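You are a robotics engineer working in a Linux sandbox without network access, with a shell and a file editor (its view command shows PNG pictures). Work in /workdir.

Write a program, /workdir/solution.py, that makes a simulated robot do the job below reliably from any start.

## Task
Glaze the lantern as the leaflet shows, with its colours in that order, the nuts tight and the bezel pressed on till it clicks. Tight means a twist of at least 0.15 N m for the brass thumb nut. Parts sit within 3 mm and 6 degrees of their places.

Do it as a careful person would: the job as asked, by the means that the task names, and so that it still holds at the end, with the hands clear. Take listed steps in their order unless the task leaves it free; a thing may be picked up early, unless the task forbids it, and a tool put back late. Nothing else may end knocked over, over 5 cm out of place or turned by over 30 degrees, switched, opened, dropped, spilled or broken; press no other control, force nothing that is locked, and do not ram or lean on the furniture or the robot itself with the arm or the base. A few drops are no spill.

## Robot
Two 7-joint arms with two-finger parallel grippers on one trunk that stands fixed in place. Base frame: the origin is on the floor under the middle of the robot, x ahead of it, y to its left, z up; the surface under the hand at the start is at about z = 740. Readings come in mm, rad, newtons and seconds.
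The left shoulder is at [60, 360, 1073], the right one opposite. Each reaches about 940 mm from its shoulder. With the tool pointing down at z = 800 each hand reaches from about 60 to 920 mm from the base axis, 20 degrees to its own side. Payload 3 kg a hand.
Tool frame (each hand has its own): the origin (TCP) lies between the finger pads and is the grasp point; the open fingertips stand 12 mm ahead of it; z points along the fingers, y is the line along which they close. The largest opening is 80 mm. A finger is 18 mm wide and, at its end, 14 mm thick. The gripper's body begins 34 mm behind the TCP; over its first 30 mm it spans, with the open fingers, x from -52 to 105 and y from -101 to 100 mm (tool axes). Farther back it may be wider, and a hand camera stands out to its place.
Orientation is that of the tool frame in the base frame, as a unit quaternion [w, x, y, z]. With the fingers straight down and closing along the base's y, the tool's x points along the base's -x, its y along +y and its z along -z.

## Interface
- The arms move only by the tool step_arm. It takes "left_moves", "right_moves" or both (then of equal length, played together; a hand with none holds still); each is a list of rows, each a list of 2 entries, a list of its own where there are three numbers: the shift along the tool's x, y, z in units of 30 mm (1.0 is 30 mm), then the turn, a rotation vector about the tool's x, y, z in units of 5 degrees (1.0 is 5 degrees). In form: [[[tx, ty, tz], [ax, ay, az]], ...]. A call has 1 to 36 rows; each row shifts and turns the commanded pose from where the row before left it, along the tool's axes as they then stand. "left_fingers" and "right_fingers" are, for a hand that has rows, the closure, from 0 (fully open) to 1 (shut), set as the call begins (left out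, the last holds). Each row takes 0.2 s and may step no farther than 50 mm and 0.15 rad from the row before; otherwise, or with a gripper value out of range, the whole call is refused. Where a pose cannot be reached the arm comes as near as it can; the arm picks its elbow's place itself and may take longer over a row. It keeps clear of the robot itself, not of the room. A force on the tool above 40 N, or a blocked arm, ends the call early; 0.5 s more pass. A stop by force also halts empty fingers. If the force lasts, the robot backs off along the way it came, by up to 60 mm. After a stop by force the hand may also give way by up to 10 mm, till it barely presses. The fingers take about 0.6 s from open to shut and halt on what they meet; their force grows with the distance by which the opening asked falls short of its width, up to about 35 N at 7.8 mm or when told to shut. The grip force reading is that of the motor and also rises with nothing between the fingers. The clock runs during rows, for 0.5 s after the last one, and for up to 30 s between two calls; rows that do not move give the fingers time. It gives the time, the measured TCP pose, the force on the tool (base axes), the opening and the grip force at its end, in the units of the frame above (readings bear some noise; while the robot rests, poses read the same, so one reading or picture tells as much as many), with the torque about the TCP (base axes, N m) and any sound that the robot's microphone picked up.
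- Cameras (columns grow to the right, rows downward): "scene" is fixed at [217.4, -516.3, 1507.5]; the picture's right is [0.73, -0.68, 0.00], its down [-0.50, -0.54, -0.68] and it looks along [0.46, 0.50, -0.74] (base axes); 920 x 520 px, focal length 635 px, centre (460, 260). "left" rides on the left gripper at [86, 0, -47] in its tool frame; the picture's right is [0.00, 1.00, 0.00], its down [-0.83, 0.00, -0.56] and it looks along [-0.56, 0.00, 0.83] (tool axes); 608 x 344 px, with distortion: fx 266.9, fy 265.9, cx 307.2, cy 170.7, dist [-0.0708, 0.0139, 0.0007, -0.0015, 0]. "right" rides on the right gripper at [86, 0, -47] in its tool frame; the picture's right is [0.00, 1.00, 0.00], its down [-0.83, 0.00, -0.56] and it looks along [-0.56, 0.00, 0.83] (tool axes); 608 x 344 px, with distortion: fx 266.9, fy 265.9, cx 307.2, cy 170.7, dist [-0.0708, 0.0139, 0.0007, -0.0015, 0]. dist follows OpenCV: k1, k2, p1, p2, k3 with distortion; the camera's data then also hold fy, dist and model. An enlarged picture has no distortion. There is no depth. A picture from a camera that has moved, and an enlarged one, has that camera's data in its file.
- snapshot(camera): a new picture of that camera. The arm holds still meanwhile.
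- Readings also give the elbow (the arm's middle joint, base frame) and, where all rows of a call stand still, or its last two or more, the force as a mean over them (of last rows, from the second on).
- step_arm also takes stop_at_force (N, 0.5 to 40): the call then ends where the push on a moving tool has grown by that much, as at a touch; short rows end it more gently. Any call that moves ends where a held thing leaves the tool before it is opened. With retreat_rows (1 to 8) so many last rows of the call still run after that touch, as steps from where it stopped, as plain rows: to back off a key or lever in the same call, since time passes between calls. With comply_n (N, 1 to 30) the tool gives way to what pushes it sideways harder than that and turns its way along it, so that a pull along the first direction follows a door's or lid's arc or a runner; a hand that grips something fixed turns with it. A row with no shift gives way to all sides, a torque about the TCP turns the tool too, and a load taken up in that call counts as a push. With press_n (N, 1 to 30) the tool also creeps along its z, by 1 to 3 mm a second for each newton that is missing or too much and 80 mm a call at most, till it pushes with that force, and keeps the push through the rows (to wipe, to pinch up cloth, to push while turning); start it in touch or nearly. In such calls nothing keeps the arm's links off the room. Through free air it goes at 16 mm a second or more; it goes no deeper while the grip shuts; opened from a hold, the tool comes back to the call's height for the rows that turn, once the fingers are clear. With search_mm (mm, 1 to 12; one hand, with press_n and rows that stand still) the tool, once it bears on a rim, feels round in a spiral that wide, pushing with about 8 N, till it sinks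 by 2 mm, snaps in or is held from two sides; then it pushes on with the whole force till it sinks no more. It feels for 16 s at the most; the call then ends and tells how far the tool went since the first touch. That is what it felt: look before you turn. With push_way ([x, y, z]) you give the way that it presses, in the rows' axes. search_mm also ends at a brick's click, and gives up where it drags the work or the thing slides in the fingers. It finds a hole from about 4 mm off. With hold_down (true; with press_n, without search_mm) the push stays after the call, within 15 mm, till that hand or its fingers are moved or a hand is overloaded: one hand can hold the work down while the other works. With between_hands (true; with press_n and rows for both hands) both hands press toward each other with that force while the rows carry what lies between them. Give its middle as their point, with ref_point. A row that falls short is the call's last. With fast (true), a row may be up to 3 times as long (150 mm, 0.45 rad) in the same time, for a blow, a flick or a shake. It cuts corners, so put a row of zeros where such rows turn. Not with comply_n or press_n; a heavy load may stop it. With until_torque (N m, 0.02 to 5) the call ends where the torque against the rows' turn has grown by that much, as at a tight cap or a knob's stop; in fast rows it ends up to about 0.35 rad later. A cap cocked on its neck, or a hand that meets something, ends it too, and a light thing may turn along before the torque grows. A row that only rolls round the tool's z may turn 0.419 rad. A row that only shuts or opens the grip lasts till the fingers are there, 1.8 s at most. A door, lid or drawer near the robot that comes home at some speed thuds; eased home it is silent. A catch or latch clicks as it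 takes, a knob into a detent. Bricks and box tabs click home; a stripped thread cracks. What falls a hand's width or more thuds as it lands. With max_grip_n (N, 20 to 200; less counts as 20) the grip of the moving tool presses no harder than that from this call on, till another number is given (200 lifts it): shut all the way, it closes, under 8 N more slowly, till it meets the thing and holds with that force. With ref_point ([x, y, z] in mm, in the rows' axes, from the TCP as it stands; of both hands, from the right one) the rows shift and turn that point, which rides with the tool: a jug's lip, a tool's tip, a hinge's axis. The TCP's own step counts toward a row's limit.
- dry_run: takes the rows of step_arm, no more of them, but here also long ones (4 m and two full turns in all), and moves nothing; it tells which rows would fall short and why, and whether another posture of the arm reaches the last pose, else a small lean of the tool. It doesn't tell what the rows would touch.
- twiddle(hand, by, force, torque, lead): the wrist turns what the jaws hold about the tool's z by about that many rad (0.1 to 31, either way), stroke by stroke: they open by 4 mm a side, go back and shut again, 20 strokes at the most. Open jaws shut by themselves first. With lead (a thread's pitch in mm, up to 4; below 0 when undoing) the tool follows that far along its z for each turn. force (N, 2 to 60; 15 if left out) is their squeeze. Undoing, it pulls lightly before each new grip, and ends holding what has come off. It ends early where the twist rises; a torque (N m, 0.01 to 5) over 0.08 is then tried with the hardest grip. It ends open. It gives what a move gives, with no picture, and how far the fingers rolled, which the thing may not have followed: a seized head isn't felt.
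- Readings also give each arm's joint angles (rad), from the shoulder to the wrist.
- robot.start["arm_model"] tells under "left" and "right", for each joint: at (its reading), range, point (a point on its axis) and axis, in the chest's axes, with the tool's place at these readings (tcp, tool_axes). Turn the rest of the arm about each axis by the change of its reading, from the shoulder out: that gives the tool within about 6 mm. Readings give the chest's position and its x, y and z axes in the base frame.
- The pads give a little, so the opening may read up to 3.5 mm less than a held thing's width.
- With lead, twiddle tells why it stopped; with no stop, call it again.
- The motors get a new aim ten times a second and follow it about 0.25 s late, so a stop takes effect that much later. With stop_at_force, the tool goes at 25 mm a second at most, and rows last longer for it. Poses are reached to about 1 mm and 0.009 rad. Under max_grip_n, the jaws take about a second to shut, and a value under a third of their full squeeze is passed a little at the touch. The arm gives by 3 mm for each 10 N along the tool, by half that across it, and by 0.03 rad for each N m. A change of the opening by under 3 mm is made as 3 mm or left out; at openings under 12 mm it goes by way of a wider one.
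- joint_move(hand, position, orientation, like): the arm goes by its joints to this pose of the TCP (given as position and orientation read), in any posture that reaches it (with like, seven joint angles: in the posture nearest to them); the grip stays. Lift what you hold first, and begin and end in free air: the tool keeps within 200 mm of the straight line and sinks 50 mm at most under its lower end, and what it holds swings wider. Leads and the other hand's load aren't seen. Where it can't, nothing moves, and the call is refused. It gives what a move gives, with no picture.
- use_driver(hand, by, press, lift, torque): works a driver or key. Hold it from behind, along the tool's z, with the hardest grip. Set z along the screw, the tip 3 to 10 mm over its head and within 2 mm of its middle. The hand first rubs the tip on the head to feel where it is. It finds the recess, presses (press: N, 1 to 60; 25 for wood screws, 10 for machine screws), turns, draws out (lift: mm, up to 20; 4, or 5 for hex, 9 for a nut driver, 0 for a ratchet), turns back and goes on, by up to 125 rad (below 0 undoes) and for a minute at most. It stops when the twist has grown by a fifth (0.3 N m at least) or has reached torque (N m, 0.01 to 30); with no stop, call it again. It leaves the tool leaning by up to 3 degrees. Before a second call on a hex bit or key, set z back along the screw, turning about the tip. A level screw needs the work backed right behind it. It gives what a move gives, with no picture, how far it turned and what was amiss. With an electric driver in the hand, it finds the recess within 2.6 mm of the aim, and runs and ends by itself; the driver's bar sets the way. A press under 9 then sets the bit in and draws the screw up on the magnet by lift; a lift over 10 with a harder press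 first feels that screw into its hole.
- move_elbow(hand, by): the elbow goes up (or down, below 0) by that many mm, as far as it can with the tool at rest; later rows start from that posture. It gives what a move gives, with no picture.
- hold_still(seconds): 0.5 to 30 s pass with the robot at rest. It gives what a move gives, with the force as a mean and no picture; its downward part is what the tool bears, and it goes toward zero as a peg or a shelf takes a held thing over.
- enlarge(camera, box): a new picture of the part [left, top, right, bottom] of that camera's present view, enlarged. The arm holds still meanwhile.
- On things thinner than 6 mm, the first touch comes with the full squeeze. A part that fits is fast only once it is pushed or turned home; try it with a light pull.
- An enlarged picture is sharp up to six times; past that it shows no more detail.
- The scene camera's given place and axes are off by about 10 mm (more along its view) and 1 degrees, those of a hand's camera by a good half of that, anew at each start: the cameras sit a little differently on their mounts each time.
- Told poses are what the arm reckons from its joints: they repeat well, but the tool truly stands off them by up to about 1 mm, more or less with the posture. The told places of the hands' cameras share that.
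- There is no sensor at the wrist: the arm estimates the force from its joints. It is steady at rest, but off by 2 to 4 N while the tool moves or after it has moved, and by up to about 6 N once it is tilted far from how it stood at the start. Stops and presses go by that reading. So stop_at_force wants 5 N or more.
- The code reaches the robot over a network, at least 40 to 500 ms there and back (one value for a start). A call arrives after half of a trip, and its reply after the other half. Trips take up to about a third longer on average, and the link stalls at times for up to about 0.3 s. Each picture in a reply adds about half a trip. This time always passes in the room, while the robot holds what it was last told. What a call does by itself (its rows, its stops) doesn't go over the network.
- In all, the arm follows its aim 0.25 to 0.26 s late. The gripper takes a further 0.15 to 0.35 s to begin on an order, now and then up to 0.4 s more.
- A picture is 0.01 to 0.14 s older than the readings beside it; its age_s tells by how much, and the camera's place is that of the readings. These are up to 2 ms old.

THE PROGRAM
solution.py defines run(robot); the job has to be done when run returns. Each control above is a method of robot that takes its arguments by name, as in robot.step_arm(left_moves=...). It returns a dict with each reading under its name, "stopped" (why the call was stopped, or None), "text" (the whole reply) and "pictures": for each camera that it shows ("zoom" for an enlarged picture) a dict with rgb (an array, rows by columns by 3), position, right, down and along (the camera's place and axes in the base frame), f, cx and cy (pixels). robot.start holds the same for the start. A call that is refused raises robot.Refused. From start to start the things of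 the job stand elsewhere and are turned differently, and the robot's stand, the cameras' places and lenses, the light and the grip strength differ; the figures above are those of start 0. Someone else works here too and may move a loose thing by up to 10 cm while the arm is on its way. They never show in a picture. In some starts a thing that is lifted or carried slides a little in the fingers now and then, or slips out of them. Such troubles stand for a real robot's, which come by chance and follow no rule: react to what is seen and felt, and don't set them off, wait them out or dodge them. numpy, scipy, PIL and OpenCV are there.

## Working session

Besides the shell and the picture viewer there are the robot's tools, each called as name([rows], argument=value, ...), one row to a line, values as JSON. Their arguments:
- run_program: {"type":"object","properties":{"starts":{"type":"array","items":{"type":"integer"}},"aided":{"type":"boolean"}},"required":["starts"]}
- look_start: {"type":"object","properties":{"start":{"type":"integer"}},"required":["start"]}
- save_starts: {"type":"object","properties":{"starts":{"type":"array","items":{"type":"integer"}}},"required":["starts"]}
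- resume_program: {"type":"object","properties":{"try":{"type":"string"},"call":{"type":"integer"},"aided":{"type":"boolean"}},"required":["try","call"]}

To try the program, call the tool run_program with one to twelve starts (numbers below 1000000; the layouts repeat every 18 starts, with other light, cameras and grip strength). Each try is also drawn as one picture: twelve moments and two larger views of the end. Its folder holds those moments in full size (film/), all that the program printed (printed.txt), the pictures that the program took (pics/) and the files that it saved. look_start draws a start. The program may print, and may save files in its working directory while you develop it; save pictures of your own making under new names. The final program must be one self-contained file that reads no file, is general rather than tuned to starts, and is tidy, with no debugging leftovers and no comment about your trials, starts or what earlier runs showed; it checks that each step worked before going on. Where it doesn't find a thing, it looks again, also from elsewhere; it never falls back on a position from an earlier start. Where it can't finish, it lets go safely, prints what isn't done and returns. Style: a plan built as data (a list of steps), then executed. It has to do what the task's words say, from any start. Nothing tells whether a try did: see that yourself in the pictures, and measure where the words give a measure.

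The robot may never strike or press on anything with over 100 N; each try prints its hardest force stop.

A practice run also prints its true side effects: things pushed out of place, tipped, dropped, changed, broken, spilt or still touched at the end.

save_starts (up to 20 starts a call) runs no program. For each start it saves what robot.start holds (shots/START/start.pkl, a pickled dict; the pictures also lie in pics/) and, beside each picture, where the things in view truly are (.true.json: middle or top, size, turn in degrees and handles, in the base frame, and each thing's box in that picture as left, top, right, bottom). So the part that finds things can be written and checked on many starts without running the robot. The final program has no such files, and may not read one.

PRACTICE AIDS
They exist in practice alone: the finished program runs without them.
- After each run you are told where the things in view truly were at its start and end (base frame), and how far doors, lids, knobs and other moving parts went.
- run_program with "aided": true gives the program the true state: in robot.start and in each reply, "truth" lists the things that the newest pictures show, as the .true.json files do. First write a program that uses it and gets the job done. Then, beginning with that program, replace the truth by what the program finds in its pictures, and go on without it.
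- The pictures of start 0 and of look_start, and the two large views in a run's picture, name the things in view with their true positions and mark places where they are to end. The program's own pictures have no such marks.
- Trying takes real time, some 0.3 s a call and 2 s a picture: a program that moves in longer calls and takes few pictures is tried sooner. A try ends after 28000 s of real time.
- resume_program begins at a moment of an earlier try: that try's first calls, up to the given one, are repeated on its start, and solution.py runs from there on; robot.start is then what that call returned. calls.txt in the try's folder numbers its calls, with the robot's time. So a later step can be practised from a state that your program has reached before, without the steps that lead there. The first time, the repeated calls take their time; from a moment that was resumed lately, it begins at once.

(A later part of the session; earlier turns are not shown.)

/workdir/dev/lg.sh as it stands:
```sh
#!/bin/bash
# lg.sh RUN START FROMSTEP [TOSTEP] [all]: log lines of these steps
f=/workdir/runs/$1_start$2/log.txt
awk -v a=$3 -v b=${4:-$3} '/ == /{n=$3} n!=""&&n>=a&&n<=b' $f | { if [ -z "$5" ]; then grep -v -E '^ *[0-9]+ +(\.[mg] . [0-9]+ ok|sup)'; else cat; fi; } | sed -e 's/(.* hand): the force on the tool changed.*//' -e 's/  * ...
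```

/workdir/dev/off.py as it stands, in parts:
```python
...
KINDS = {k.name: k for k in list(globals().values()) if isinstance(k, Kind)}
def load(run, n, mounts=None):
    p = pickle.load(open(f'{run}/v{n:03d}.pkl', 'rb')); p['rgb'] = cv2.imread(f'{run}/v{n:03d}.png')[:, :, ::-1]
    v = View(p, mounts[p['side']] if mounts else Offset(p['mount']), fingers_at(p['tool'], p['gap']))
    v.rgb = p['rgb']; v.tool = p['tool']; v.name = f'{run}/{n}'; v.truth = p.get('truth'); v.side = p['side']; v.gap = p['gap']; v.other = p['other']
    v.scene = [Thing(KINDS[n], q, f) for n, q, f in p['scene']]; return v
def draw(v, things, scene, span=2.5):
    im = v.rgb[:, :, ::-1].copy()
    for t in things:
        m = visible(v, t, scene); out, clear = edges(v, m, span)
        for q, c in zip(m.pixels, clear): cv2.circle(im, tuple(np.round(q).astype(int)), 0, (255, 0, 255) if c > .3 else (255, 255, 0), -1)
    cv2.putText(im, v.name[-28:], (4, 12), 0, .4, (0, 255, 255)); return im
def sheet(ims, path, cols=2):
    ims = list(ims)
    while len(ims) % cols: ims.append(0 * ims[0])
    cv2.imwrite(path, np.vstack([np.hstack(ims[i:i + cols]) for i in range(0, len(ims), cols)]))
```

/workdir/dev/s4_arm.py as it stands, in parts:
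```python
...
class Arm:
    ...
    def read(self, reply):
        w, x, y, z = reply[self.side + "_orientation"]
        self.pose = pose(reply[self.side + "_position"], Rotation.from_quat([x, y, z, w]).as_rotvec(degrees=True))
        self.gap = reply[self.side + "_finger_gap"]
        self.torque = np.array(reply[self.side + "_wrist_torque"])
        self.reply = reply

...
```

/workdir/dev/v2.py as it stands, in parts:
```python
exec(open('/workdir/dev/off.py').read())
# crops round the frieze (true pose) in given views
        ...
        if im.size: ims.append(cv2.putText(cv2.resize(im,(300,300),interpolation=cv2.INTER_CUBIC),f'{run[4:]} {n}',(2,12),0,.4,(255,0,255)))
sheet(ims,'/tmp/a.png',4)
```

```bash
cd /workdir; for s in 0 3 5 6 8 11 12 13; do echo "-- $s: $(grep -c elbow runs/018_start$s/log.txt) elbow, $(tail -1 runs/018_start$s/log.txt)"; grep -E "CAL|LOST|CONFIRM|HEARD" runs/018_start$s/log.txt | cut -c1-140; done; dev/lg.sh 018 3 15 15 all | sed 's/ j \[[^]]*\]//' | cut -c1-130 | awk 'NR<36 || NR>112'
```

```text
-- 0: 10 elbow,  608 END wall 1618
  48 CAL [770.15 -99.69 758.54 -0.00 0.00 0.31] L [-1.43 2.81 -3.51 0.28 0.52 -0.24] R [-2.01 -2.51 7.84 0.08 0.36 0.03]
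 501  LOST the nut is not where it was
 524  LOST the nut slipped out
 545  LOST the nut is not in the fingers
 568  LOST the nut is not in the fingers
 591  LOST the nut is not in the fingers
-- 3: 14 elbow, 1375 END wall 4805
  49 CAL [770.03 -150.23 761.01 -0.00 0.00 -0.20] L [-0.74 0.33 -2.58 -0.69 -0.00 0.44] R [-1.22 -3.06 12.14 -0.37 -0.68 0.02]
1361    HEARD ['heard: snap']
-- 5: 5 elbow, 1096 END wall 3535
  51 CAL [769.99 -200.00 760.21 -0.00 0.00 0.34] L [-0.90 -0.97 9.79 0.13 0.18 -0.39] R [-4.10 0.28 -2.09 0.17 -0.68 -0.76]
 564  LOST the nut is not in the fingers
 881  CONFIRM FAIL
 920  LOST the nut is not in the fingers
 973    HEARD ['heard: thud']
 976  LOST the nut is not in the fingers
1036  LOST the nut is not in the fingers
1063  LOST the nut is not in the fingers
1082  LOST the nut is not where it was
-- 6: 2 elbow,  750 END wall 2202
  55 CAL [769.76 -99.71 760.44 -0.00 0.00 -0.05] L [-1.91 -5.42 -2.91 0.31 -0.02 -0.08] R [2.08 1.80 -2.61 -0.96 -0.48 -0.60]
-- 8: 3 elbow, 1486 END wall 5135
  51 CAL [769.64 -249.76 760.04 -0.00 -0.00 -0.32] L [1.67 4.57 -0.47 0.58 -0.40 0.48] R [0.72 -3.16 3.98 0.38 -0.82 0.97]
1474    HEARD ['heard: snap']
-- 11: 2 elbow,  155 END wall 501
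  46 CAL [769.77 -49.47 760.01 -0.00 -0.00 0.39] L [-7.75 4.97 2.33 0.59 -0.13 -0.07] R [-5.84 -2.29 -3.18 0.48 1.00 0.37]
-- 12: 12 elbow, 1157 END wall 3498
  56 CAL [770.02 -49.53 761.48 -0.00 0.00 -0.21] L [3.36 -0.19 6.94 -0.35 0.26 0.18] R [-4.89 -2.52 8.31 -0.90 0.18 -0.08]
 126  LOST the candle is not in the fingers
1025  LOST the nut is not in the fingers
-- 13: 2 elbow,  230 END wall 727
  51 CAL [820.46 -49.82 759.62 -0.00 -0.00 0.44] L [4.17 6.40 -1.31 0.07 -0.12 -0.59] R [-7.31 -0.59 -6.19 -0.05 0.62 -0.66]
 506 == 15 nut -0 right cost 25 w22 tilt 15 drop 0.0 stroke 100 from [-148 -55] call 295 wall 1462
 513 .m l 14 ok [598.1 559.5 1031.1] y0 e [-1.9 -0.5 0.1] 0.3 F [-0 1 2] Tz -0.08 gap 0.0 
 514 elbow l [0.3 0.1 -0.6 2.0 0.1 1.0 -0.4] [0.3 0.1 -0.6 2.0 0.1 1.0 -0.4] [0.2 -0.5 0.1]
 517 .m r 9 ok [622.1 -205.3 847.5] y60 e [-0.0 -0.2 0.2] 0.4 F [-1 -2 -0] Tz 0.16 gap 34.3 
 517 sup nut [98] 0.69
 518 .m r 2 ok [618.6 -205.6 800.1] y60 e [-0.8 0.4 0.6] 0.4 F [-2 -1 -2] Tz 0.07 gap 34.3 
 519 .F r 5 ok [619.4 -206.4 777.2] y60 e [-0.0 -0.4 -0.3] 0.2 F [-3 0 -0] Tz 0.05 gap 34.3 
 521 .g r 1 ok [619.4 -206.4 777.3] y60 e [-0.0 -0.4 -0.2] 0.2 F [-3 1 -0] Tz 0.09 gap 21.1 
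 522 .m r 3 ok [619.3 -206.0 796.7] y60 e [-0.1 -0.0 -0.8] 0.3 F [-2 0 -2] Tz -0.07 gap 21.1 
 522 pick d [-2.7 -0.8 0.2 0.0 0.0 -0.0] 
 525 .m r 13 ok [830.9 -116.4 916.9] y75 e [0.1 0.1 0.2] 0.1 F [-3 -1 -2] Tz 0.01 gap 21.1 
 529 .m l 14 ok [632.3 86.3 1045.8] y-60 e [-0.3 -0.3 -1.4] 0.3 F [-0 -0 -1] Tz -0.18 gap 0.0 
 529 sup nut [100, 99] 0.49
 529 hover v100 sup 0.49 d [-1.3 0.7 -0.8 -0.2 6.3 -0.0] base d [-0.6 1.4 0.0 0.1] at [769.6 -148.5 760.3 -0.3] 
 530 .m r 1 ok [830.4 -116.2 908.2] y75 e [-0.3 -0.5 0.8] 0.3 F [-2 1 -2] Tz -0.01 gap 21.1 
 532 .F r 6 ok [831.0 -115.7 904.2] y75 e [0.3 -0.0 4.3] 0.1 F [-4 -0 5] Tz 0.06 gap 21.1 
 536 .T r 13 ok [829.4 -114.3 903.5] y-25 e [0.8 -0.5 1.6] 0.2 F [-1 -2 4] Tz 0.08 gap 20.5 
 538 .g r 1 ok [829.4 -114.4 903.4] y-25 e [0.8 -0.6 1.5] 0.1 F [-2 -0 0] Tz 0.11 gap 27.6 
 539 .m r 5 ok [830.5 -115.4 902.3] y75 e [-0.2 0.3 0.4] 0.4 F [-2 0 0] Tz -0.03 gap 27.6 
 540 .g r 1 ok [830.9 -115.9 902.0] y75 e [0.2 -0.2 0.1] 0.3 F [-2 1 -0] Tz -0.05 gap 21.1 
 544 .T r 13 ok [829.3 -114.5 901.9] y-25 e [0.7 -0.7 -0.0] 0.3 F [0 -1 -0] Tz 0.06 gap 20.8 
 545 .g r 1 ok [829.3 -114.5 901.8] y-25 e [0.7 -0.7 -0.1] 0.3 F [-2 -0 -2] Tz 0.06 gap 27.8 
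 547 .m r 5 ok [830.5 -116.7 901.6] y75 e [-0.2 -1.0 -0.3] 0.5 F [-1 0 0] Tz -0.05 gap 27.8 
 548 .g r 1 ok [830.9 -116.9 901.6] y75 e [0.2 -1.2 -0.3] 0.4 F [-2 -0 0] Tz 0.00 gap 21.3 
 551 .T r 13 ok [829.6 -114.4 901.7] y-25 e [1.0 -0.6 -0.2] 0.2 F [2 -1 3] Tz 0.01 gap 21.1 
 553 .g r 1 ok [829.6 -114.4 901.7] y-25 e [1.0 -0.6 -0.2] 0.3 F [-2 -1 1] Tz 0.01 gap 27.0 
 555 .m r 5 ok [830.7 -116.6 901.0] y75 e [-0.0 -0.9 -0.9] 0.7 F [-2 2 0] Tz 0.05 gap 27.0 
 557 .g r 1 ok [830.6 -116.9 900.5] y75 e [-0.1 -1.2 -1.4] 0.4 F [-2 1 -0] Tz 0.07 gap 21.6 
 560 .T r 13 ok [829.4 -114.3 900.6] y-25 e [0.8 -0.5 -1.3] 0.3 F [-0 -0 -1] Tz 0.05 gap 21.6 
 562 .g r 1 ok [829.4 -114.4 900.7] y-26 e [0.8 -0.6 -1.2] 0.6 F [-3 -2 -1] Tz 0.09 gap 27.6 
 563 .m r 5 ok [830.7 -116.7 900.1] y75 e [-0.0 -1.0 -1.8] 0.5 F [-1 0 -0] Tz 0.06 gap 27.6 
 565 .g r 1 ok [830.7 -116.8 900.2] y75 e [-0.0 -1.1 -1.7] 0.5 F [-0 0 0] Tz -0.03 gap 21.3 
 568 .T r 13 ok [828.8 -114.0 900.4] y-25 e [0.2 -0.2 -1.5] 0.5 F [1 0 -2] Tz 0.03 gap 21.1 
 569 .g r 1 ok [828.1 -115.4 900.6] y-25 e [-0.5 -1.6 -1.3] 0.4 F [-1 -1 -1] Tz 0.02 gap 28.1 
 571 .m r 5 ok [829.6 -117.3 899.3] y75 e [-1.1 -1.6 -2.6] 0.5 F [-3 -1 -0] Tz 0.03 gap 28.1 
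 733 .T r 13 ok [828.8 -114.4 901.0] y-25 e [0.2 -0.6 -0.9] 0.3 F [2 -3 -1] Tz 0.11 gap 21.3 
 734 .g r 1 ok [829.1 -113.3 902.0] y-25 e [0.5 0.5 0.1] 0.4 F [-0 -0 1] Tz -0.09 gap 27.3 
 736 .m r 5 ok [830.4 -115.9 901.4] y75 e [-0.3 -0.2 -0.5] 0.3 F [-0 -1 -2] Tz 0.11 gap 27.3 
 737 .g r 1 ok [830.9 -115.9 901.8] y75 e [0.2 -0.2 -0.1] 0.4 F [-1 -1 -1] Tz 0.02 gap 20.8 
 740 .T r 13 ok [828.9 -114.3 902.0] y-25 e [0.3 -0.5 0.1] 0.4 F [-1 -2 -0] Tz 0.10 gap 21.3 
 741 .g r 1 ok [828.9 -114.5 901.1] y-25 e [0.3 -0.7 -0.8] 0.4 F [-1 -1 -0] Tz 0.00 gap 27.3 
 743 .m r 5 ok [830.5 -116.2 901.0] y75 e [-0.2 -0.5 -0.9] 0.2 F [-4 -2 -2] Tz -0.01 gap 27.3 
 744 .g r 1 ok [830.8 -116.1 901.0] y75 e [0.1 -0.4 -0.9] 0.3 F [-1 -1 -1] Tz -0.07 gap 20.8 
 748 .T r 13 ok [827.8 -113.9 901.4] y-25 e [-0.8 -0.1 -0.5] 0.3 F [-2 -0 1] Tz 0.07 gap 21.3 
 749 .g r 1 ok [828.0 -114.4 901.6] y-25 e [-0.6 -0.6 -0.3] 0.3 F [-1 -2 1] Tz 0.08 gap 27.3 
 751 .m r 5 ok [830.2 -117.0 900.8] y74 e [-0.5 -1.3 -1.1] 0.6 F [-2 -2 -1] Tz 0.08 gap 27.3 
 752 .g r 1 ok [830.6 -117.0 901.2] y75 e [-0.1 -1.3 -0.7] 0.6 F [-4 -2 -0] Tz 0.13 gap 20.8 
 756 .T r 13 ok [828.1 -114.2 901.4] y-25 e [-0.5 -0.4 -0.5] 0.4 F [-0 0 1] Tz 0.31 gap 21.3 
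 757 .g r 1 ok [828.1 -115.0 901.0] y-25 e [-0.5 -1.2 -0.9] 0.4 F [-1 -1 -0] Tz 0.09 gap 27.3 
 758 .m r 5 ok [829.4 -117.0 901.4] y75 e [-1.3 -1.3 -0.5] 0.4 F [-2 -1 -0] Tz 0.00 gap 27.3 
 760 .g r 1 ok [830.1 -117.2 900.8] y74 e [-0.6 -1.5 -1.1] 0.8 F [-1 -1 -0] Tz 0.00 gap 20.8 
 764 .T r 13 ok [828.1 -113.7 901.0] y-25 e [-0.5 0.1 -0.9] 0.4 F [-1 2 2] Tz 0.12 gap 21.3 
 766 .g r 1 ok [828.2 -113.9 901.0] y-26 e [-0.4 -0.1 -0.9] 0.6 F [-2 -2 -0] Tz 0.01 gap 27.3 
 767 .m r 5 ok [830.4 -116.9 900.1] y75 e [-0.3 -1.2 -1.8] 0.5 F [-2 0 0] Tz 0.09 gap 27.3 
 769 .g r 1 ok [830.4 -116.7 900.6] y75 e [-0.3 -1.0 -1.3] 0.6 F [-1 1 -0] Tz 0.01 gap 20.8 
 773 .T r 13 ok [828.2 -113.9 900.8] y-26 e [-0.4 -0.1 -1.1] 0.7 F [0 3 0] Tz 0.11 gap 21.3 
 774 .g r 1 ok [828.3 -114.0 900.9] y-26 e [-0.3 -0.2 -1.0] 0.9 F [-1 -1 -0] Tz 0.10 gap 27.3 
 776 .m r 5 ok [830.1 -117.9 900.0] y74 e [-0.6 -2.2 -1.9] 0.9 F [-2 0 -1] Tz 0.16 gap 27.3 
 777 .g r 1 ok [830.2 -117.7 899.8] y75 e [-0.5 -2.0 -2.1] 0.6 F [-2 0 -0] Tz 0.00 gap 20.8 
 781 .T r 13 ok [827.8 -113.5 900.2] y-26 e [-0.8 0.3 -1.7] 0.7 F [-2 5 0] Tz 0.00 gap 21.3 
 783 .g r 1 ok [827.8 -113.5 900.2] y-26 e [-0.8 0.3 -1.7] 0.9 F [-2 -1 -0] Tz 0.02 gap 27.3 
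 785 .m r 5 ok [829.9 -117.9 899.7] y75 e [-0.8 -2.2 -2.2] 0.4 F [-2 -0 -2] Tz -0.03 gap 27.3 
 786 .g r 1 ok [829.9 -118.1 899.7] y74 e [-0.8 -2.4 -2.2] 0.5 F [-3 -1 -1] Tz -0.01 gap 20.8 
 789 .T r 13 ok [828.2 -113.8 900.2] y-26 e [-0.4 0.0 -1.7] 0.9 F [0 6 -0] Tz 0.16 gap 21.3 
 791 .g r 1 ok [828.3 -113.8 900.2] y-26 e [-0.3 0.0 -1.7] 1.0 F [-2 -0 -1] Tz -0.03 gap 27.3 
 794 .m r 5 ok [829.4 -116.8 898.6] y74 e [-1.3 -1.1 -3.3] 0.7 F [-2 -1 1] Tz 0.07 gap 27.3 
 795 .g r 1 ok [829.9 -117.0 899.3] y74 e [-0.8 -1.3 -2.6] 0.7 F [-1 1 0] Tz 0.10 gap 20.8 
 797 .g r 1 ok [829.7 -118.0 899.0] y74 e [-1.0 -2.3 -2.9] 0.7 F [-2 -0 -1] Tz 0.15 gap 27.8 
 798 .m r 5 ok [830.3 -117.3 973.5] y74 e [-0.4 -1.6 -2.4] 0.7 F [-1 -2 -2] Tz 0.08 gap 27.8 
 798 sup nut [102, 101] 0.48
 798 check v102 sup 0.48 d [-0.4 0.3 -0.3 -0.0 -0.0 0.0] base d [-0.2 0.1 -0.2 0.2] at [769.4 -148.4 760.2 -0.1] 
```

```bash
cd /workdir; sed -i 's/| sed -e/| sed -e "s# j \\[[^]]*\\]##" -e/' dev/lg.sh; dev/lg.sh 018 0 15 15 all| grep -v -E "elbow|found" | cut -c1-140 | head -40; for s in 3 5 6 8 12; do echo; grep -E -A1 "== 1[5-7]" runs/018_start$s/log.txt | grep == | cut -c1-90; dev/lg.sh 018 $s 15 17 | grep -E "pick|hover" | cut -c1-100 | head -7; done
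```

```text
 491 == 15 nut -0 right cost 28 w22 tilt 20 drop 0.0 stroke 95 from [-151 -54] call 291 wall 1411
 499 .m l 13 ok [598.3 560.1 1028.9] y0 e [-1.7 0.1 0.4] 0.3 F [0 -3 -3] Tz 0.06 gap 0.0 
 501 .m r 9 ok [620.2 -155.3 846.0] y60 e [0.4 0.0 0.1] 0.3 F [-2 -1 -1] Tz 0.15 gap 34.3 
 501 sup nut [101] 0.00
 501 pick d [0.0 0.0 0.0 -0.0 0.0 0.0] 
 501 LOST the nut is not where it was
 502 .g r 1 ok [620.1 -155.1 846.0] y60 e [0.2 0.2 0.1] 0.2 F [-2 -1 -1] Tz 0.15 gap 46.5 
 506 .m r 17 ok [520.1 -118.7 1011.4] y-20 e [-0.1 0.0 -0.1] 0.4 F [1 0 -2] Tz -0.04 gap 0.0 
 509 .m r 8 ok [528.0 -208.1 1011.2] y30 e [-0.6 0.1 -0.3] 0.2 F [-1 0 -1] Tz 0.01 gap 0.0 
 511 .m r 8 ok [603.1 -258.8 1011.2] y80 e [0.5 0.4 -0.3] 0.2 F [1 0 -1] Tz 0.03 gap 0.0 
 511 == 15 nut -0 right cost 28 w22 tilt 20 drop 0.0 stroke 95 from [-151 0] call 301 wall 1445
 517 .m r 11 ok [619.6 -101.0 845.3] y45 e [-0.3 -0.5 -0.5] 0.1 F [0 0 -2] Tz 0.11 gap 34.0 
 517 sup nut [105] 0.76
 519 .m r 2 ok [619.9 -101.0 798.4] y45 e [-0.2 0.0 0.4] 0.1 F [0 1 -1] Tz -0.02 gap 34.0 
 520 .F r 5 ok [620.3 -100.5 775.8] y45 e [0.2 0.5 -0.2] 0.1 F [-0 -1 -1] Tz 0.16 gap 34.0 
 522 .g r 1 ok [620.4 -100.5 776.0] y45 e [0.3 0.5 -0.0] 0.1 F [-0 -0 -1] Tz 0.15 gap 21.1 
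 523 .m r 3 ok [620.1 -101.0 795.9] y45 e [0.0 0.0 -0.1] 0.1 F [-0 0 -4] Tz 0.08 gap 21.1 
 523 pick d [0.2 -0.5 0.3 -0.0 0.0 -0.0] 
 524 .m r 12 NO [620.1 -101.3 910.3] y45 e [-211.5 -36.0 -4.9] 25.3 F [1 -0 -2] Tz -0.05 gap 0.0 row 4 (right hand): the held thing left the
 524 LOST the nut slipped out
 526 .g r 1 ok [620.2 -101.2 910.0] y45 e [0.1 0.1 -0.3] 0.2 F [1 -0 -2] Tz -0.05 gap 11.9 
 529 .m r 13 ok [518.6 -72.1 1011.3] y-15 e [0.5 0.8 -0.2] 0.1 F [0 -1 -3] Tz 0.02 gap 0.0 
 531 .m r 8 ok [534.1 -162.1 1011.4] y35 e [0.3 -0.7 -0.1] 0.2 F [-0 1 -2] Tz -0.01 gap 0.0 
 534 .m r 8 ok [612.1 -206.1 1011.4] y85 e [0.3 0.1 -0.1] 0.2 F [-1 -0 -3] Tz -0.09 gap 0.0 
 534 == 15 nut -0 right cost 28 w22 tilt 20 drop 0.0 stroke 95 from [-141 -4] call 315 wall 1489
 541 .m r 12 ok [628.6 -106.0 844.5] y45 e [-0.8 -0.7 -0.5] 0.2 F [0 0 -2] Tz 0.28 gap 34.0 
 541 sup nut [109] 0.40
 542 .m r 2 ok [629.9 -103.2 797.8] y45 e [0.5 -0.1 0.6] 0.3 F [1 0 -1] Tz 0.03 gap 34.0 
 544 .F r 5 ok [630.1 -103.4 775.0] y45 e [0.7 -0.3 -0.2] 0.3 F [0 -0 -2] Tz 0.13 gap 34.0 
 545 .g r 1 ok [630.1 -103.4 774.8] y45 e [0.7 -0.3 -0.4] 0.5 F [1 0 -2] Tz 0.22 gap 16.8 
 545 pick d [0.1 2.3 0.2 -0.0 -0.0 0.0] 
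 545 LOST the nut is not in the fingers
 546 .g r 1 ok [630.1 -103.4 774.8] y45 e [0.7 -0.3 -0.4] 0.3 F [1 0 -2] Tz 0.22 gap 28.7 
 550 .m r 16 ok [528.0 -74.0 1012.0] y-15 e [0.3 0.0 0.5] 0.5 F [2 -1 -2] Tz 0.02 gap 0.0 
 553 .m r 8 ok [542.8 -162.6 1011.2] y35 e [0.2 0.1 -0.3] 0.3 F [0 -0 -1] Tz -0.06 gap 0.0 
 555 .m r 8 ok [620.1 -208.7 1010.8] y84 e [-0.1 -0.5 -0.7] 0.3 F [-0 0 -2] Tz -0.18 gap 0.0 
 556 == 15 nut -0 right cost 29 w22 tilt 20 drop 0.0 stroke 95 from [-143 -5] call 328 wall 1531
 564 .m r 12 ok [627.4 -105.8 844.1] y45 e [-0.6 0.2 -0.9] 0.2 F [0 1 -2] Tz 0.11 gap 34.0 
 564 sup nut [113] 0.28
 566 .m r 2 ok [628.6 -104.4 797.7] y45 e [0.1 0.3 0.7] 0.2 F [0 2 -2] Tz 0.01 gap 34.0 

 506 == 15 nut -0 right cost 25 w22 tilt 15 drop 0.0 stroke 100 from [-148 -55] call 295 w
 798 == 16 nut -0 left cost 23 w22 tilt 20 drop 0.0 stroke 120 from [-150 54] call 441 wal
1078 == 17 nut -0 right cost 21 w22 tilt 5 drop 0.0 stroke 110 from [-147 1] call 574 wall
 522 pick d [-2.7 -0.8 0.2 0.0 0.0 -0.0] 
 529 hover v100 sup 0.49 d [-1.3 0.7 -0.8 -0.2 6.3 -0.0] base d [-0.6 1.4 0.0 0.1] at [769.6 -148.5 
 814 pick d [0.5 -0.4 -0.0 0.0 0.0 -0.0] 
 824 hover v105 sup 0.59 d [1.9 0.3 -2.0 -1.8 6.3 -0.1] base d [-0.2 -0.7 0.5 0.2] at [769.2 -149.1 
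 825 hover v107 sup 0.70 d [-0.3 1.1 -0.3 0.4 1.2 -0.0] base d [0.1 0.2 -0.4 -0.1] at [769.3 -148.8 
1094 pick d [0.3 -1.0 0.1 0.0 0.0 0.0] 
1102 hover v115 sup 0.10 d [-5.1 0.2 -4.6 -0.7 -1.2 0.0] base d [0.3 0.5 -0.3 -0.2] at [767.1 -149.5

 548 == 15 nut -0 right cost 23 w22 tilt 10 drop 0.0 stroke 105 from [-149 -55] call 293 w
 575 == 15 nut -0 right cost 23 w22 tilt 10 drop 0.0 stroke 105 from [-151 -52] call 307 w
 881 == 16 nut -0 right cost 24 w22 tilt 0 drop 0.0 stroke 105 from [-149 56] call 451 wal
 938 == 16 nut -0 right cost 23 w22 tilt 0 drop 0.0 stroke 105 from [-150 0] call 477 wall
 995 == 16 nut -0 right cost 30 w22 tilt 25 drop 0.0 stroke 130 from [-64 86] call 501 wal
1050 == 16 nut -0 right cost 23 w22 tilt 0 drop 0.0 stroke 105 from [-166 179] call 532 wa
1073 == 16 nut -0 right cost 24 w22 tilt 0 drop 0.0 stroke 105 from [-100 90] call 545 wal
 564 pick d [-1.1 -0.4 -0.1 -0.0 -0.0 -0.0] 
 586 pick d [-2.2 -0.4 0.3 -0.0 0.0 0.0] 
 593 hover v106 sup 0.72 d [0.2 1.1 0.0 0.5 -0.9 -0.0] base d [0.4 -0.8 -0.0 0.0] at [770.1 -200.2 7
 898 pick d [0.1 -0.9 0.2 -0.0 0.0 -0.0] 
 907 hover v117 sup 0.77 d [0.3 1.0 -0.6 -0.1 0.3 0.1] base d [0.5 0.2 -0.2 0.2] at [770.2 -200.5 76
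 953 pick d [-1.0 0.3 0.1 0.0 0.0 0.0] 
 964 hover v123 sup 0.64 d [-0.1 1.5 -1.2 -0.5 0.7 -0.0] base d [-0.1 0.4 -0.2 0.2] at [770.1 -200.1

 555 == 15 nut -0 right cost 28 w22 tilt 20 drop 0.0 stroke 95 from [-149 -55] call 279 wa
 572 pick d [-1.6 -1.0 -0.4 -0.0 -0.0 -0.0] 
 580 hover v97 sup 0.57 d [0.7 1.2 -1.0 -0.3 2.3 0.0] base d [0.1 0.4 0.4 0.1] at [769.3 -99.0 760.0

 546 == 15 nut -0 right cost 21 w22 tilt 5 drop 0.0 stroke 110 from [-148 -55] call 289 wa
 782 == 16 nut -0 right cost 24 w22 tilt 0 drop 0.0 stroke 105 from [-150 -3] call 400 wal
1098 == 17 nut -0 right cost 22 w22 tilt 0 drop 0.0 stroke 100 from [-148 52] call 537 wal
 562 pick d [-2.1 -0.1 0.1 -0.0 -0.0 -0.0] 
 570 hover v100 sup 0.63 d [1.4 1.6 -0.2 1.1 -1.1 -0.0] base d [0.1 0.4 0.0 0.1] at [769.4 -249.1 75
 800 pick d [0.3 0.8 0.2 0.0 0.0 0.0] 
 811 hover v105 sup 0.82 d [0.8 0.9 -0.6 -0.4 1.6 -0.1] base d [-0.2 0.4 0.3 -0.2] at [768.2 -247.1 
1113 pick d [-0.3 -0.5 0.1 -0.0 0.0 0.0] 
1120 hover v110 sup 0.65 d [0.2 1.1 -0.2 -0.4 0.8 -0.0] base d [-0.6 0.2 -0.3 -0.3] at [765.8 -246.7

 652 == 15 nut -0 right cost 37 w22 tilt 20 drop 0.0 stroke 90 from [-149 -56] call 319 wa
1082 == 15 nut -0 right cost 38 w22 tilt 20 drop 0.0 stroke 90 from [-149 -0] call 505 wal
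 671 pick d [-1.6 -1.5 -0.2 0.0 -0.0 0.0] 
 678 hover v111 sup 0.69 d [-0.5 -0.2 -0.9 -0.2 3.4 -0.0] base d [-0.5 0.2 -0.6 -0.1] at [768.9 -49.
1096 pick d [-1.0 -2.2 -0.4 -0.0 -0.0 -0.0] 
1103 hover v125 sup 0.52 d [0.8 0.6 -1.5 0.3 3.5 0.0] base d [0.3 0.1 0.0 -0.0] at [769.2 -48.9 760.
1109 hover v127 sup 0.65 d [0.2 -0.1 0.7 -0.5 0.3 -0.0] base d [-0.1 0.1 -0.0 0.0] at [769.1 -48.8 7
1114 hover v129 sup 0.60 d [-0.2 0.1 -0.1 -0.6 -0.5 0.0] base d [0.7 -0.1 -0.0 -0.1] at [769.8 -48.9
1120 hover v131 sup 0.77 d [0.5 -0.6 -0.0 -1.4 -0.6 0.0] base d [-0.5 -0.3 -0.0 -0.0] at [769.3 -49.
```

```bash
cd /workdir; cat > dev/v1.py <<'EOF'
exec(open('/workdir/dev/off.py').read())
# v1.py KINDS run:n ... : overlay the scene as it was after the fit (taken from the next picture) 
kind = sys.argv[1]; ims = []
for a in sys.argv[2:]:
    run, n = a.split(':'); run = 'runs/' + run.replace('_', '_start'); n = int(n)
    v = load(run, n); sc = v.scene
    ims.append(draw(v, [t for t in sc if t.kind.name in kind.split(',')], sc))
sheet(ims, '/tmp/a.png', 2)
EOF
python3 dev/v1.py nut 018_0:101 018_0:109 018_3:98 018_3:100 018_3:114 018_3:115 018_3:99 018_12:111
```

```text
(no output)
```

View /tmp/a.png

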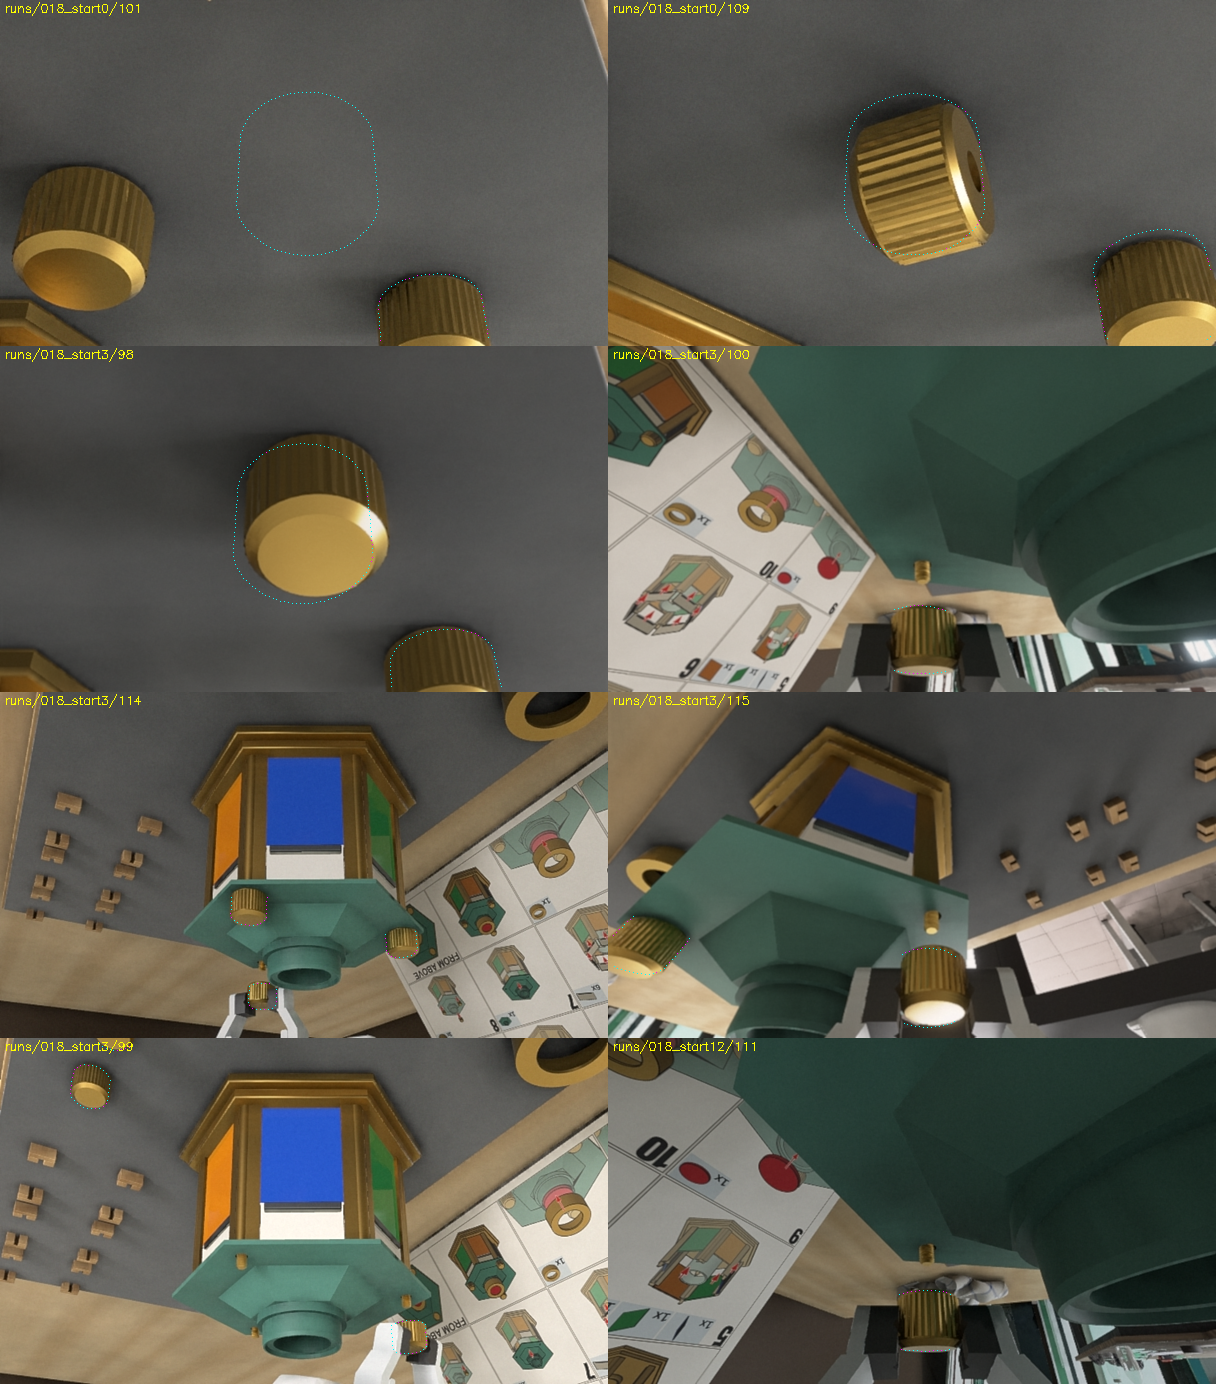

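```bash
cd /workdir; x() { grep -v -E "elbow|found" runs/018_start$1/log.txt | grep -B$3 "^ *$2 .*LOST" | sed -e "s# j \[[^]]*\]##" -e 's/  */ /g' | cut -c1-150; echo; }; x 12 126 5; x 5 564 5; x 5 920 9; x 5 976 9; x 12 1025 5; grep -E "^ *(88[01]|9[0-9][0-9]) .*(check|CONF)" runs/018_start5/log.txt | cut -c1-150; tail -8 runs/018_start6/log.txt | cut -c1-150
```

```text
 120 .m l 2 ok [751.5 252.2 857.2] y-60 e [0.8 0.2 0.1] 0.2 F [-0 1 0] Tz 0.11 gap 54.5 
 122 .F l 5 ok [751.1 252.3 835.8] y-60 e [0.4 0.3 0.7] 0.2 F [0 1 -0] Tz 0.15 gap 54.5 
 124 .g l 1 ok [750.9 252.4 835.7] y-60 e [0.2 0.4 0.6] 0.2 F [0 2 -0] Tz 0.14 gap 34.9 
 126 .m l 3 NO [750.3 252.2 855.4] y-60 e [-0.4 0.2 0.3] 0.2 F [0 1 -2] Tz -0.02 gap 3.9 row 3 (left hand): the held thing left the tool; the commande
 126 pick d [0.4 0.4 0.3 0.0 0.0 -0.0] true-est [-0.9 -1.5 -2.7]
 126 LOST the candle is not in the fingers

 560 .m r 2 ok [619.8 -255.5 799.9] y60 e [0.7 0.1 0.6] 0.2 F [1 -0 1] Tz -0.07 gap 33.8 
 562 .F r 5 ok [619.1 -256.2 777.4] y60 e [-0.0 -0.6 0.1] 0.2 F [-1 2 2] Tz -0.01 gap 33.8 
 563 .g r 1 ok [619.1 -256.2 777.3] y60 e [-0.0 -0.6 0.0] 0.4 F [-0 2 2] Tz 0.00 gap 21.1 
 564 .m r 3 ok [618.9 -255.4 796.9] y60 e [-0.2 0.2 -0.4] 0.4 F [0 -1 -1] Tz -0.09 gap 13.9 
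 564 pick d [-1.1 -0.4 -0.1 -0.0 -0.0 -0.0] 
 564 LOST the nut is not in the fingers

 907 .m l 16 ok [632.5 35.2 1047.8] y-60 e [-0.7 -0.6 -0.6] 0.0 F [0 2 -1] Tz 0.15 gap 0.0 
 907 sup nut [117, 116] 0.77
 907 hover v117 sup 0.77 d [0.3 1.0 -0.6 -0.1 0.3 0.1] base d [0.5 0.2 -0.2 0.2] at [770.2 -200.5 760.4 -0.2] 
 910 .m r 1 ok [710.6 -164.5 907.7] y-160 e [0.4 -0.4 0.6] 0.4 F [0 2 -1] Tz -0.04 gap 20.5 
 911 .F r 5 NO [709.8 -163.8 903.3] y-160 e [-0.4 0.3 3.7] 0.1 F [-0 1 1] Tz -0.04 gap 20.5 row 5 (right hand): the force on the tool changed by as mu
 915 .T r 14 ok [711.2 -165.3 903.1] y95 e [0.5 0.9 1.5] 0.3 F [-1 0 6] Tz -0.02 gap 20.5 
 917 .g r 1 ok [711.1 -165.3 903.1] y95 e [0.4 0.9 1.5] 0.3 F [1 0 1] Tz 0.02 gap 27.6 
 919 .m r 5 ok [711.8 -165.4 901.8] y-159 e [1.6 -1.3 0.2] 0.7 F [2 -2 1] Tz 0.00 gap 27.9 
 920 .g r 1 ok [710.9 -163.1 901.6] y-160 e [0.7 1.0 0.0] 0.3 F [1 2 0] Tz -0.06 gap 16.7 
 920 LOST the nut is not in the fingers

 964 sup nut [123, 122] 0.64
 964 hover v123 sup 0.64 d [-0.1 1.5 -1.2 -0.5 0.7 -0.0] base d [-0.1 0.4 -0.2 0.2] at [770.1 -200.1 760.2 0.0] 
 966 .m r 1 NO [709.7 -164.1 913.8] y-161 e [1.1 -0.3 6.6] 0.5 F [-2 -3 13] Tz 0.01 gap 20.5 
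 968 .F r 9 ok [708.0 -163.9 901.2] y-160 e [-0.6 -0.1 1.5] 0.1 F [-5 -1 17] Tz 0.01 gap 20.5 
 972 .T r 14 NO [709.1 -155.7 901.9] y96 e [-1.9 9.0 0.2] 1.0 F [-2 15 11] Tz 0.01 gap 20.5 
 973 HEARD ['heard: thud']
 973 .g r 1 ok [709.7 -156.1 901.9] y96 e [0.6 -0.4 0.0] 0.2 F [-0 -0 -1] Tz 0.00 gap 27.6 
 975 .m r 5 NO [709.5 -172.0 895.3] y-161 e [0.9 -8.2 -6.4] 0.6 F [1 4 0] Tz -0.13 gap 27.9 
 976 .g r 1 ok [708.3 -167.9 895.2] y-161 e [-1.2 4.1 -0.1] 0.5 F [-3 9 3] Tz -0.05 gap 17.1 
 976 LOST the nut is not in the fingers

1018 .g r 1 ok [828.9 -21.2 901.4] y69 e [-0.2 -4.6 -0.6] 0.7 F [-1 5 0] Tz -0.01 gap 20.2 
1020 .T r 12 NO [823.6 -16.5 902.5] y17 e [-4.4 -2.7 0.5] 37.8 F [-0 2 0] Tz 0.00 gap 16.0 row 8 (right hand): the held thing left the tool; the comma
1022 .g r 1 ok [824.3 -16.8 901.4] y17 e [0.7 -0.3 -1.1] 0.2 F [-1 2 0] Tz 0.06 gap 27.9 
1023 .m r 3 NO [832.6 -17.9 907.0] y69 e [3.5 -1.3 5.0] 0.7 F [8 2 7] Tz -0.05 gap 28.1 
1025 .g r 1 ok [831.6 -19.2 907.5] y69 e [-1.0 -1.3 0.5] 0.6 F [5 -3 8] Tz 0.04 gap 16.8 
1025 LOST the nut is not in the fingers

 881  check v114 sup 0.42 d [1.3 -1.5 3.1 0.0 0.0 0.0] base d [1.4 -1.7 0.4 -0.1] at [769.7 -200.7 760.6 -0.4] 
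 881  CONFIRM FAIL
 735    .T r 12 ok [825.0 -60.5 902.8] y-25 e [-2.8 4.3 0.5] 0.6 F [6 2 -0] Tz -0.16 gap 20.9 j [0.6 1.0 -0.3] 
 737    .g r 1 ok [825.0 -60.5 902.8] y-25 e [-2.8 4.3 0.5] 0.6 F [1 -2 -0] Tz -0.22 gap 27.8 j [0.6 1.0 -0.3] 
 739    .m r 5 NO [825.4 -63.8 903.5] y70 e [-5.3 2.8 1.2] 0.8 F [1 0 -1] Tz -0.03 gap 27.8 j [0.1 1.0 0.4] 
 741    .g r 1 ok [827.3 -65.1 903.2] y70 e [1.9 -1.3 -0.3] 0.7 F [4 -2 -1] Tz -0.12 gap 21.2 j [0.1 1.0 0.4] 
 745    .m l 13 ok [599.5 560.0 1030.3] y0 e [-0.5 0.0 -0.1] 0.4 F [-1 -1 -0] Tz 0.05 gap 0.0 j [-0.2 0.1 -0.2] 
 746    .m r 17 NO [810.7 -97.8 951.4] y65 e [210.7 462.2 -79.0] 67.7 F [1 -1 -1] Tz 0.16 gap 15.4 j [0.0 0.8 0.4] row 3 (right hand): the held thing 
 750    .m r 15 ok [599.5 -560.7 1030.7] y0 e [-0.5 -0.7 0.3] 0.2 F [0 1 -1] Tz 0.00 gap 15.4 j [-0.4 0.1 0.0] 
 750 END wall 2202
```

```bash
cd /workdir
grep found runs/018_start11/log.txt | cut -c1-150; dev/lg.sh 018 13 2 2 | cut -c1-165 | head -12; grep -h "found" runs/018_start*/log.txt | grep -E "chimney|candle" | cut -c1-100;  python3 dev/v1.py "orange pane,frame" 018_13:30 018_13:31 018_13:32 018_13:33
```

```text
  69  found roof wall 160 [29 -244]0/0.94/0.58
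  69  found orange pane wall 191 [-165 215]0/0.99/0.54 [-100 305]0/0.95/0.52
  69  found green pane wall 205 [-165 304]0/0.92/0.61 [-100 125]1/0.93/0.43
  69  found blue pane wall 248 [-165 125]0/0.97/0.52 [-100 215]1/0.96/0.46
  69  found candle wall 258 [-21 300]-0/0.95/0.64
  69  found frieze wall 325 [-164 -125]1/0.98/0.69 [-164 -215]0/1.00/0.63 [-163 -305]0/0.97/0.64 [-99 -305]0/0.98/0.59 [-99 -215]1/0.95/0.62 [-99 -125
  69  found bezel wall 337 [72 176]-0/0.96/0.56
  69  found roundel wall 344 [-20 201]-0/1.00/0.76
  69  found nut wall 354 [-149 54]0/0.98/0.55 [-149 -56]0/0.98/0.49 [-149 -0]-0/0.98/0.48
  69  found [] wall 361
 120  found [] wall 425
 162 == 2 orange pane 180 left cost 18 w3 tilt 15 drop 3.0 stroke 0 from [-100 305] call 68 wall 536
 171 .F l 5 ok [719.3 249.2 827.5] y-89 e [-0.6 0.7 -0.5] 0.4 F [-1 2 2] Tz 0.14 gap 20.5 
 174 pick d [0.2 -0.3 0.0 0.0 -0.0 0.4] true-est [0.2 1.3 0.5]
 178 hover v30 sup 0.62 d [0.2 -1.5 0.5 -0.1 0.1 0.4] base d [-0.6 0.3 -0.2 0.0] at [819.3 -51.1 759.4 0.5] true-est [0.2 -0.6 0.6]
 182 .F l 25 NO [759.9 -57.8 943.5] y-90 e [0.7 -0.1 98.4] 0.1 F [0 2 2] Tz 0.05 gap 2.1 row 7 
 184 hover v32 sup 0.66 d [-0.1 -0.2 -0.4 -0.1 -0.1 0.0] base d [0.3 -0.0 0.1 -0.0] at [819.6 -51.1 759.5 0.5] true-est [-0.3 -0.9 0.1]
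 188 .F l 24 NO [759.6 -57.4 943.5] y-90 e [0.4 0.3 98.3] 0.3 F [-1 2 0] Tz 0.03 gap 2.1 row 7 
 190 hover v34 sup 0.63 d [0.3 -0.3 -0.5 -0.1 -0.1 0.1] base d [-0.4 -0.0 -0.3 -0.0] at [819.2 -51.2 759.2 0.5] true-est [0.5 -0.3 0.6]
 194 .F l 25 NO [758.8 -58.9 943.4] y-90 e [-0.2 -0.2 100.2] 0.4 F [1 -1 0] Tz -0.02 gap 2.1 row 8 
 196 hover v36 sup 0.64 d [0.0 -0.0 0.0 -0.1 0.0 0.0] base d [0.3 0.0 -0.1 0.0] at [819.5 -51.1 759.1 0.5] true-est [-0.2 -0.5 1.3]
 201 .F l 25 NO [759.6 -57.4 943.4] y-90 e [0.3 -0.4 98.1] 0.2 F [1 0 -0] Tz 0.01 gap 2.1 row 8 
 202 hover v38 sup 0.64 d [-0.2 0.4 0.1 0.3 -0.0 -0.1] base d [-0.0 0.1 0.0 -0.0] at [819.5 -51.0 759.2 0.5] true-est [0.4 -0.5 0.5]
  72  found candle wall 273 [-22 300]0/0.94/0.55
  72  found chimney wall 370 [70 280]0/0.78/0.34
  69  found candle wall 258 [-21 300]-0/0.95/0.64
  85  found candle wall 259 [-19 301]-0/0.95/0.64
  85  found chimney wall 356 [72 280]-0/0.73/0.37
 141  found candle wall 439 [-20 301]0/0.98/0.83
  78  found candle wall 275 [-21 300]-0/0.97/0.55
  78  found chimney wall 369 [71 280]0/0.74/0.38
  74  found candle wall 262 [-20 301]0/0.96/0.64
  74  found chimney wall 366 [72 280]-0/0.75/0.32
  79  found candle wall 269 [-20 301]-0/0.74/0.69
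  79  found chimney wall 374 [71 281]-0/0.79/0.30
  83  found candle wall 287 [-19 300]0/0.96/0.64
  83  found chimney wall 374 [73 279]-0/0.79/0.33
  79  found candle wall 273 [-19 299]0/0.77/0.63
  79  found chimney wall 383 [73 279]0/0.79/0.28
```

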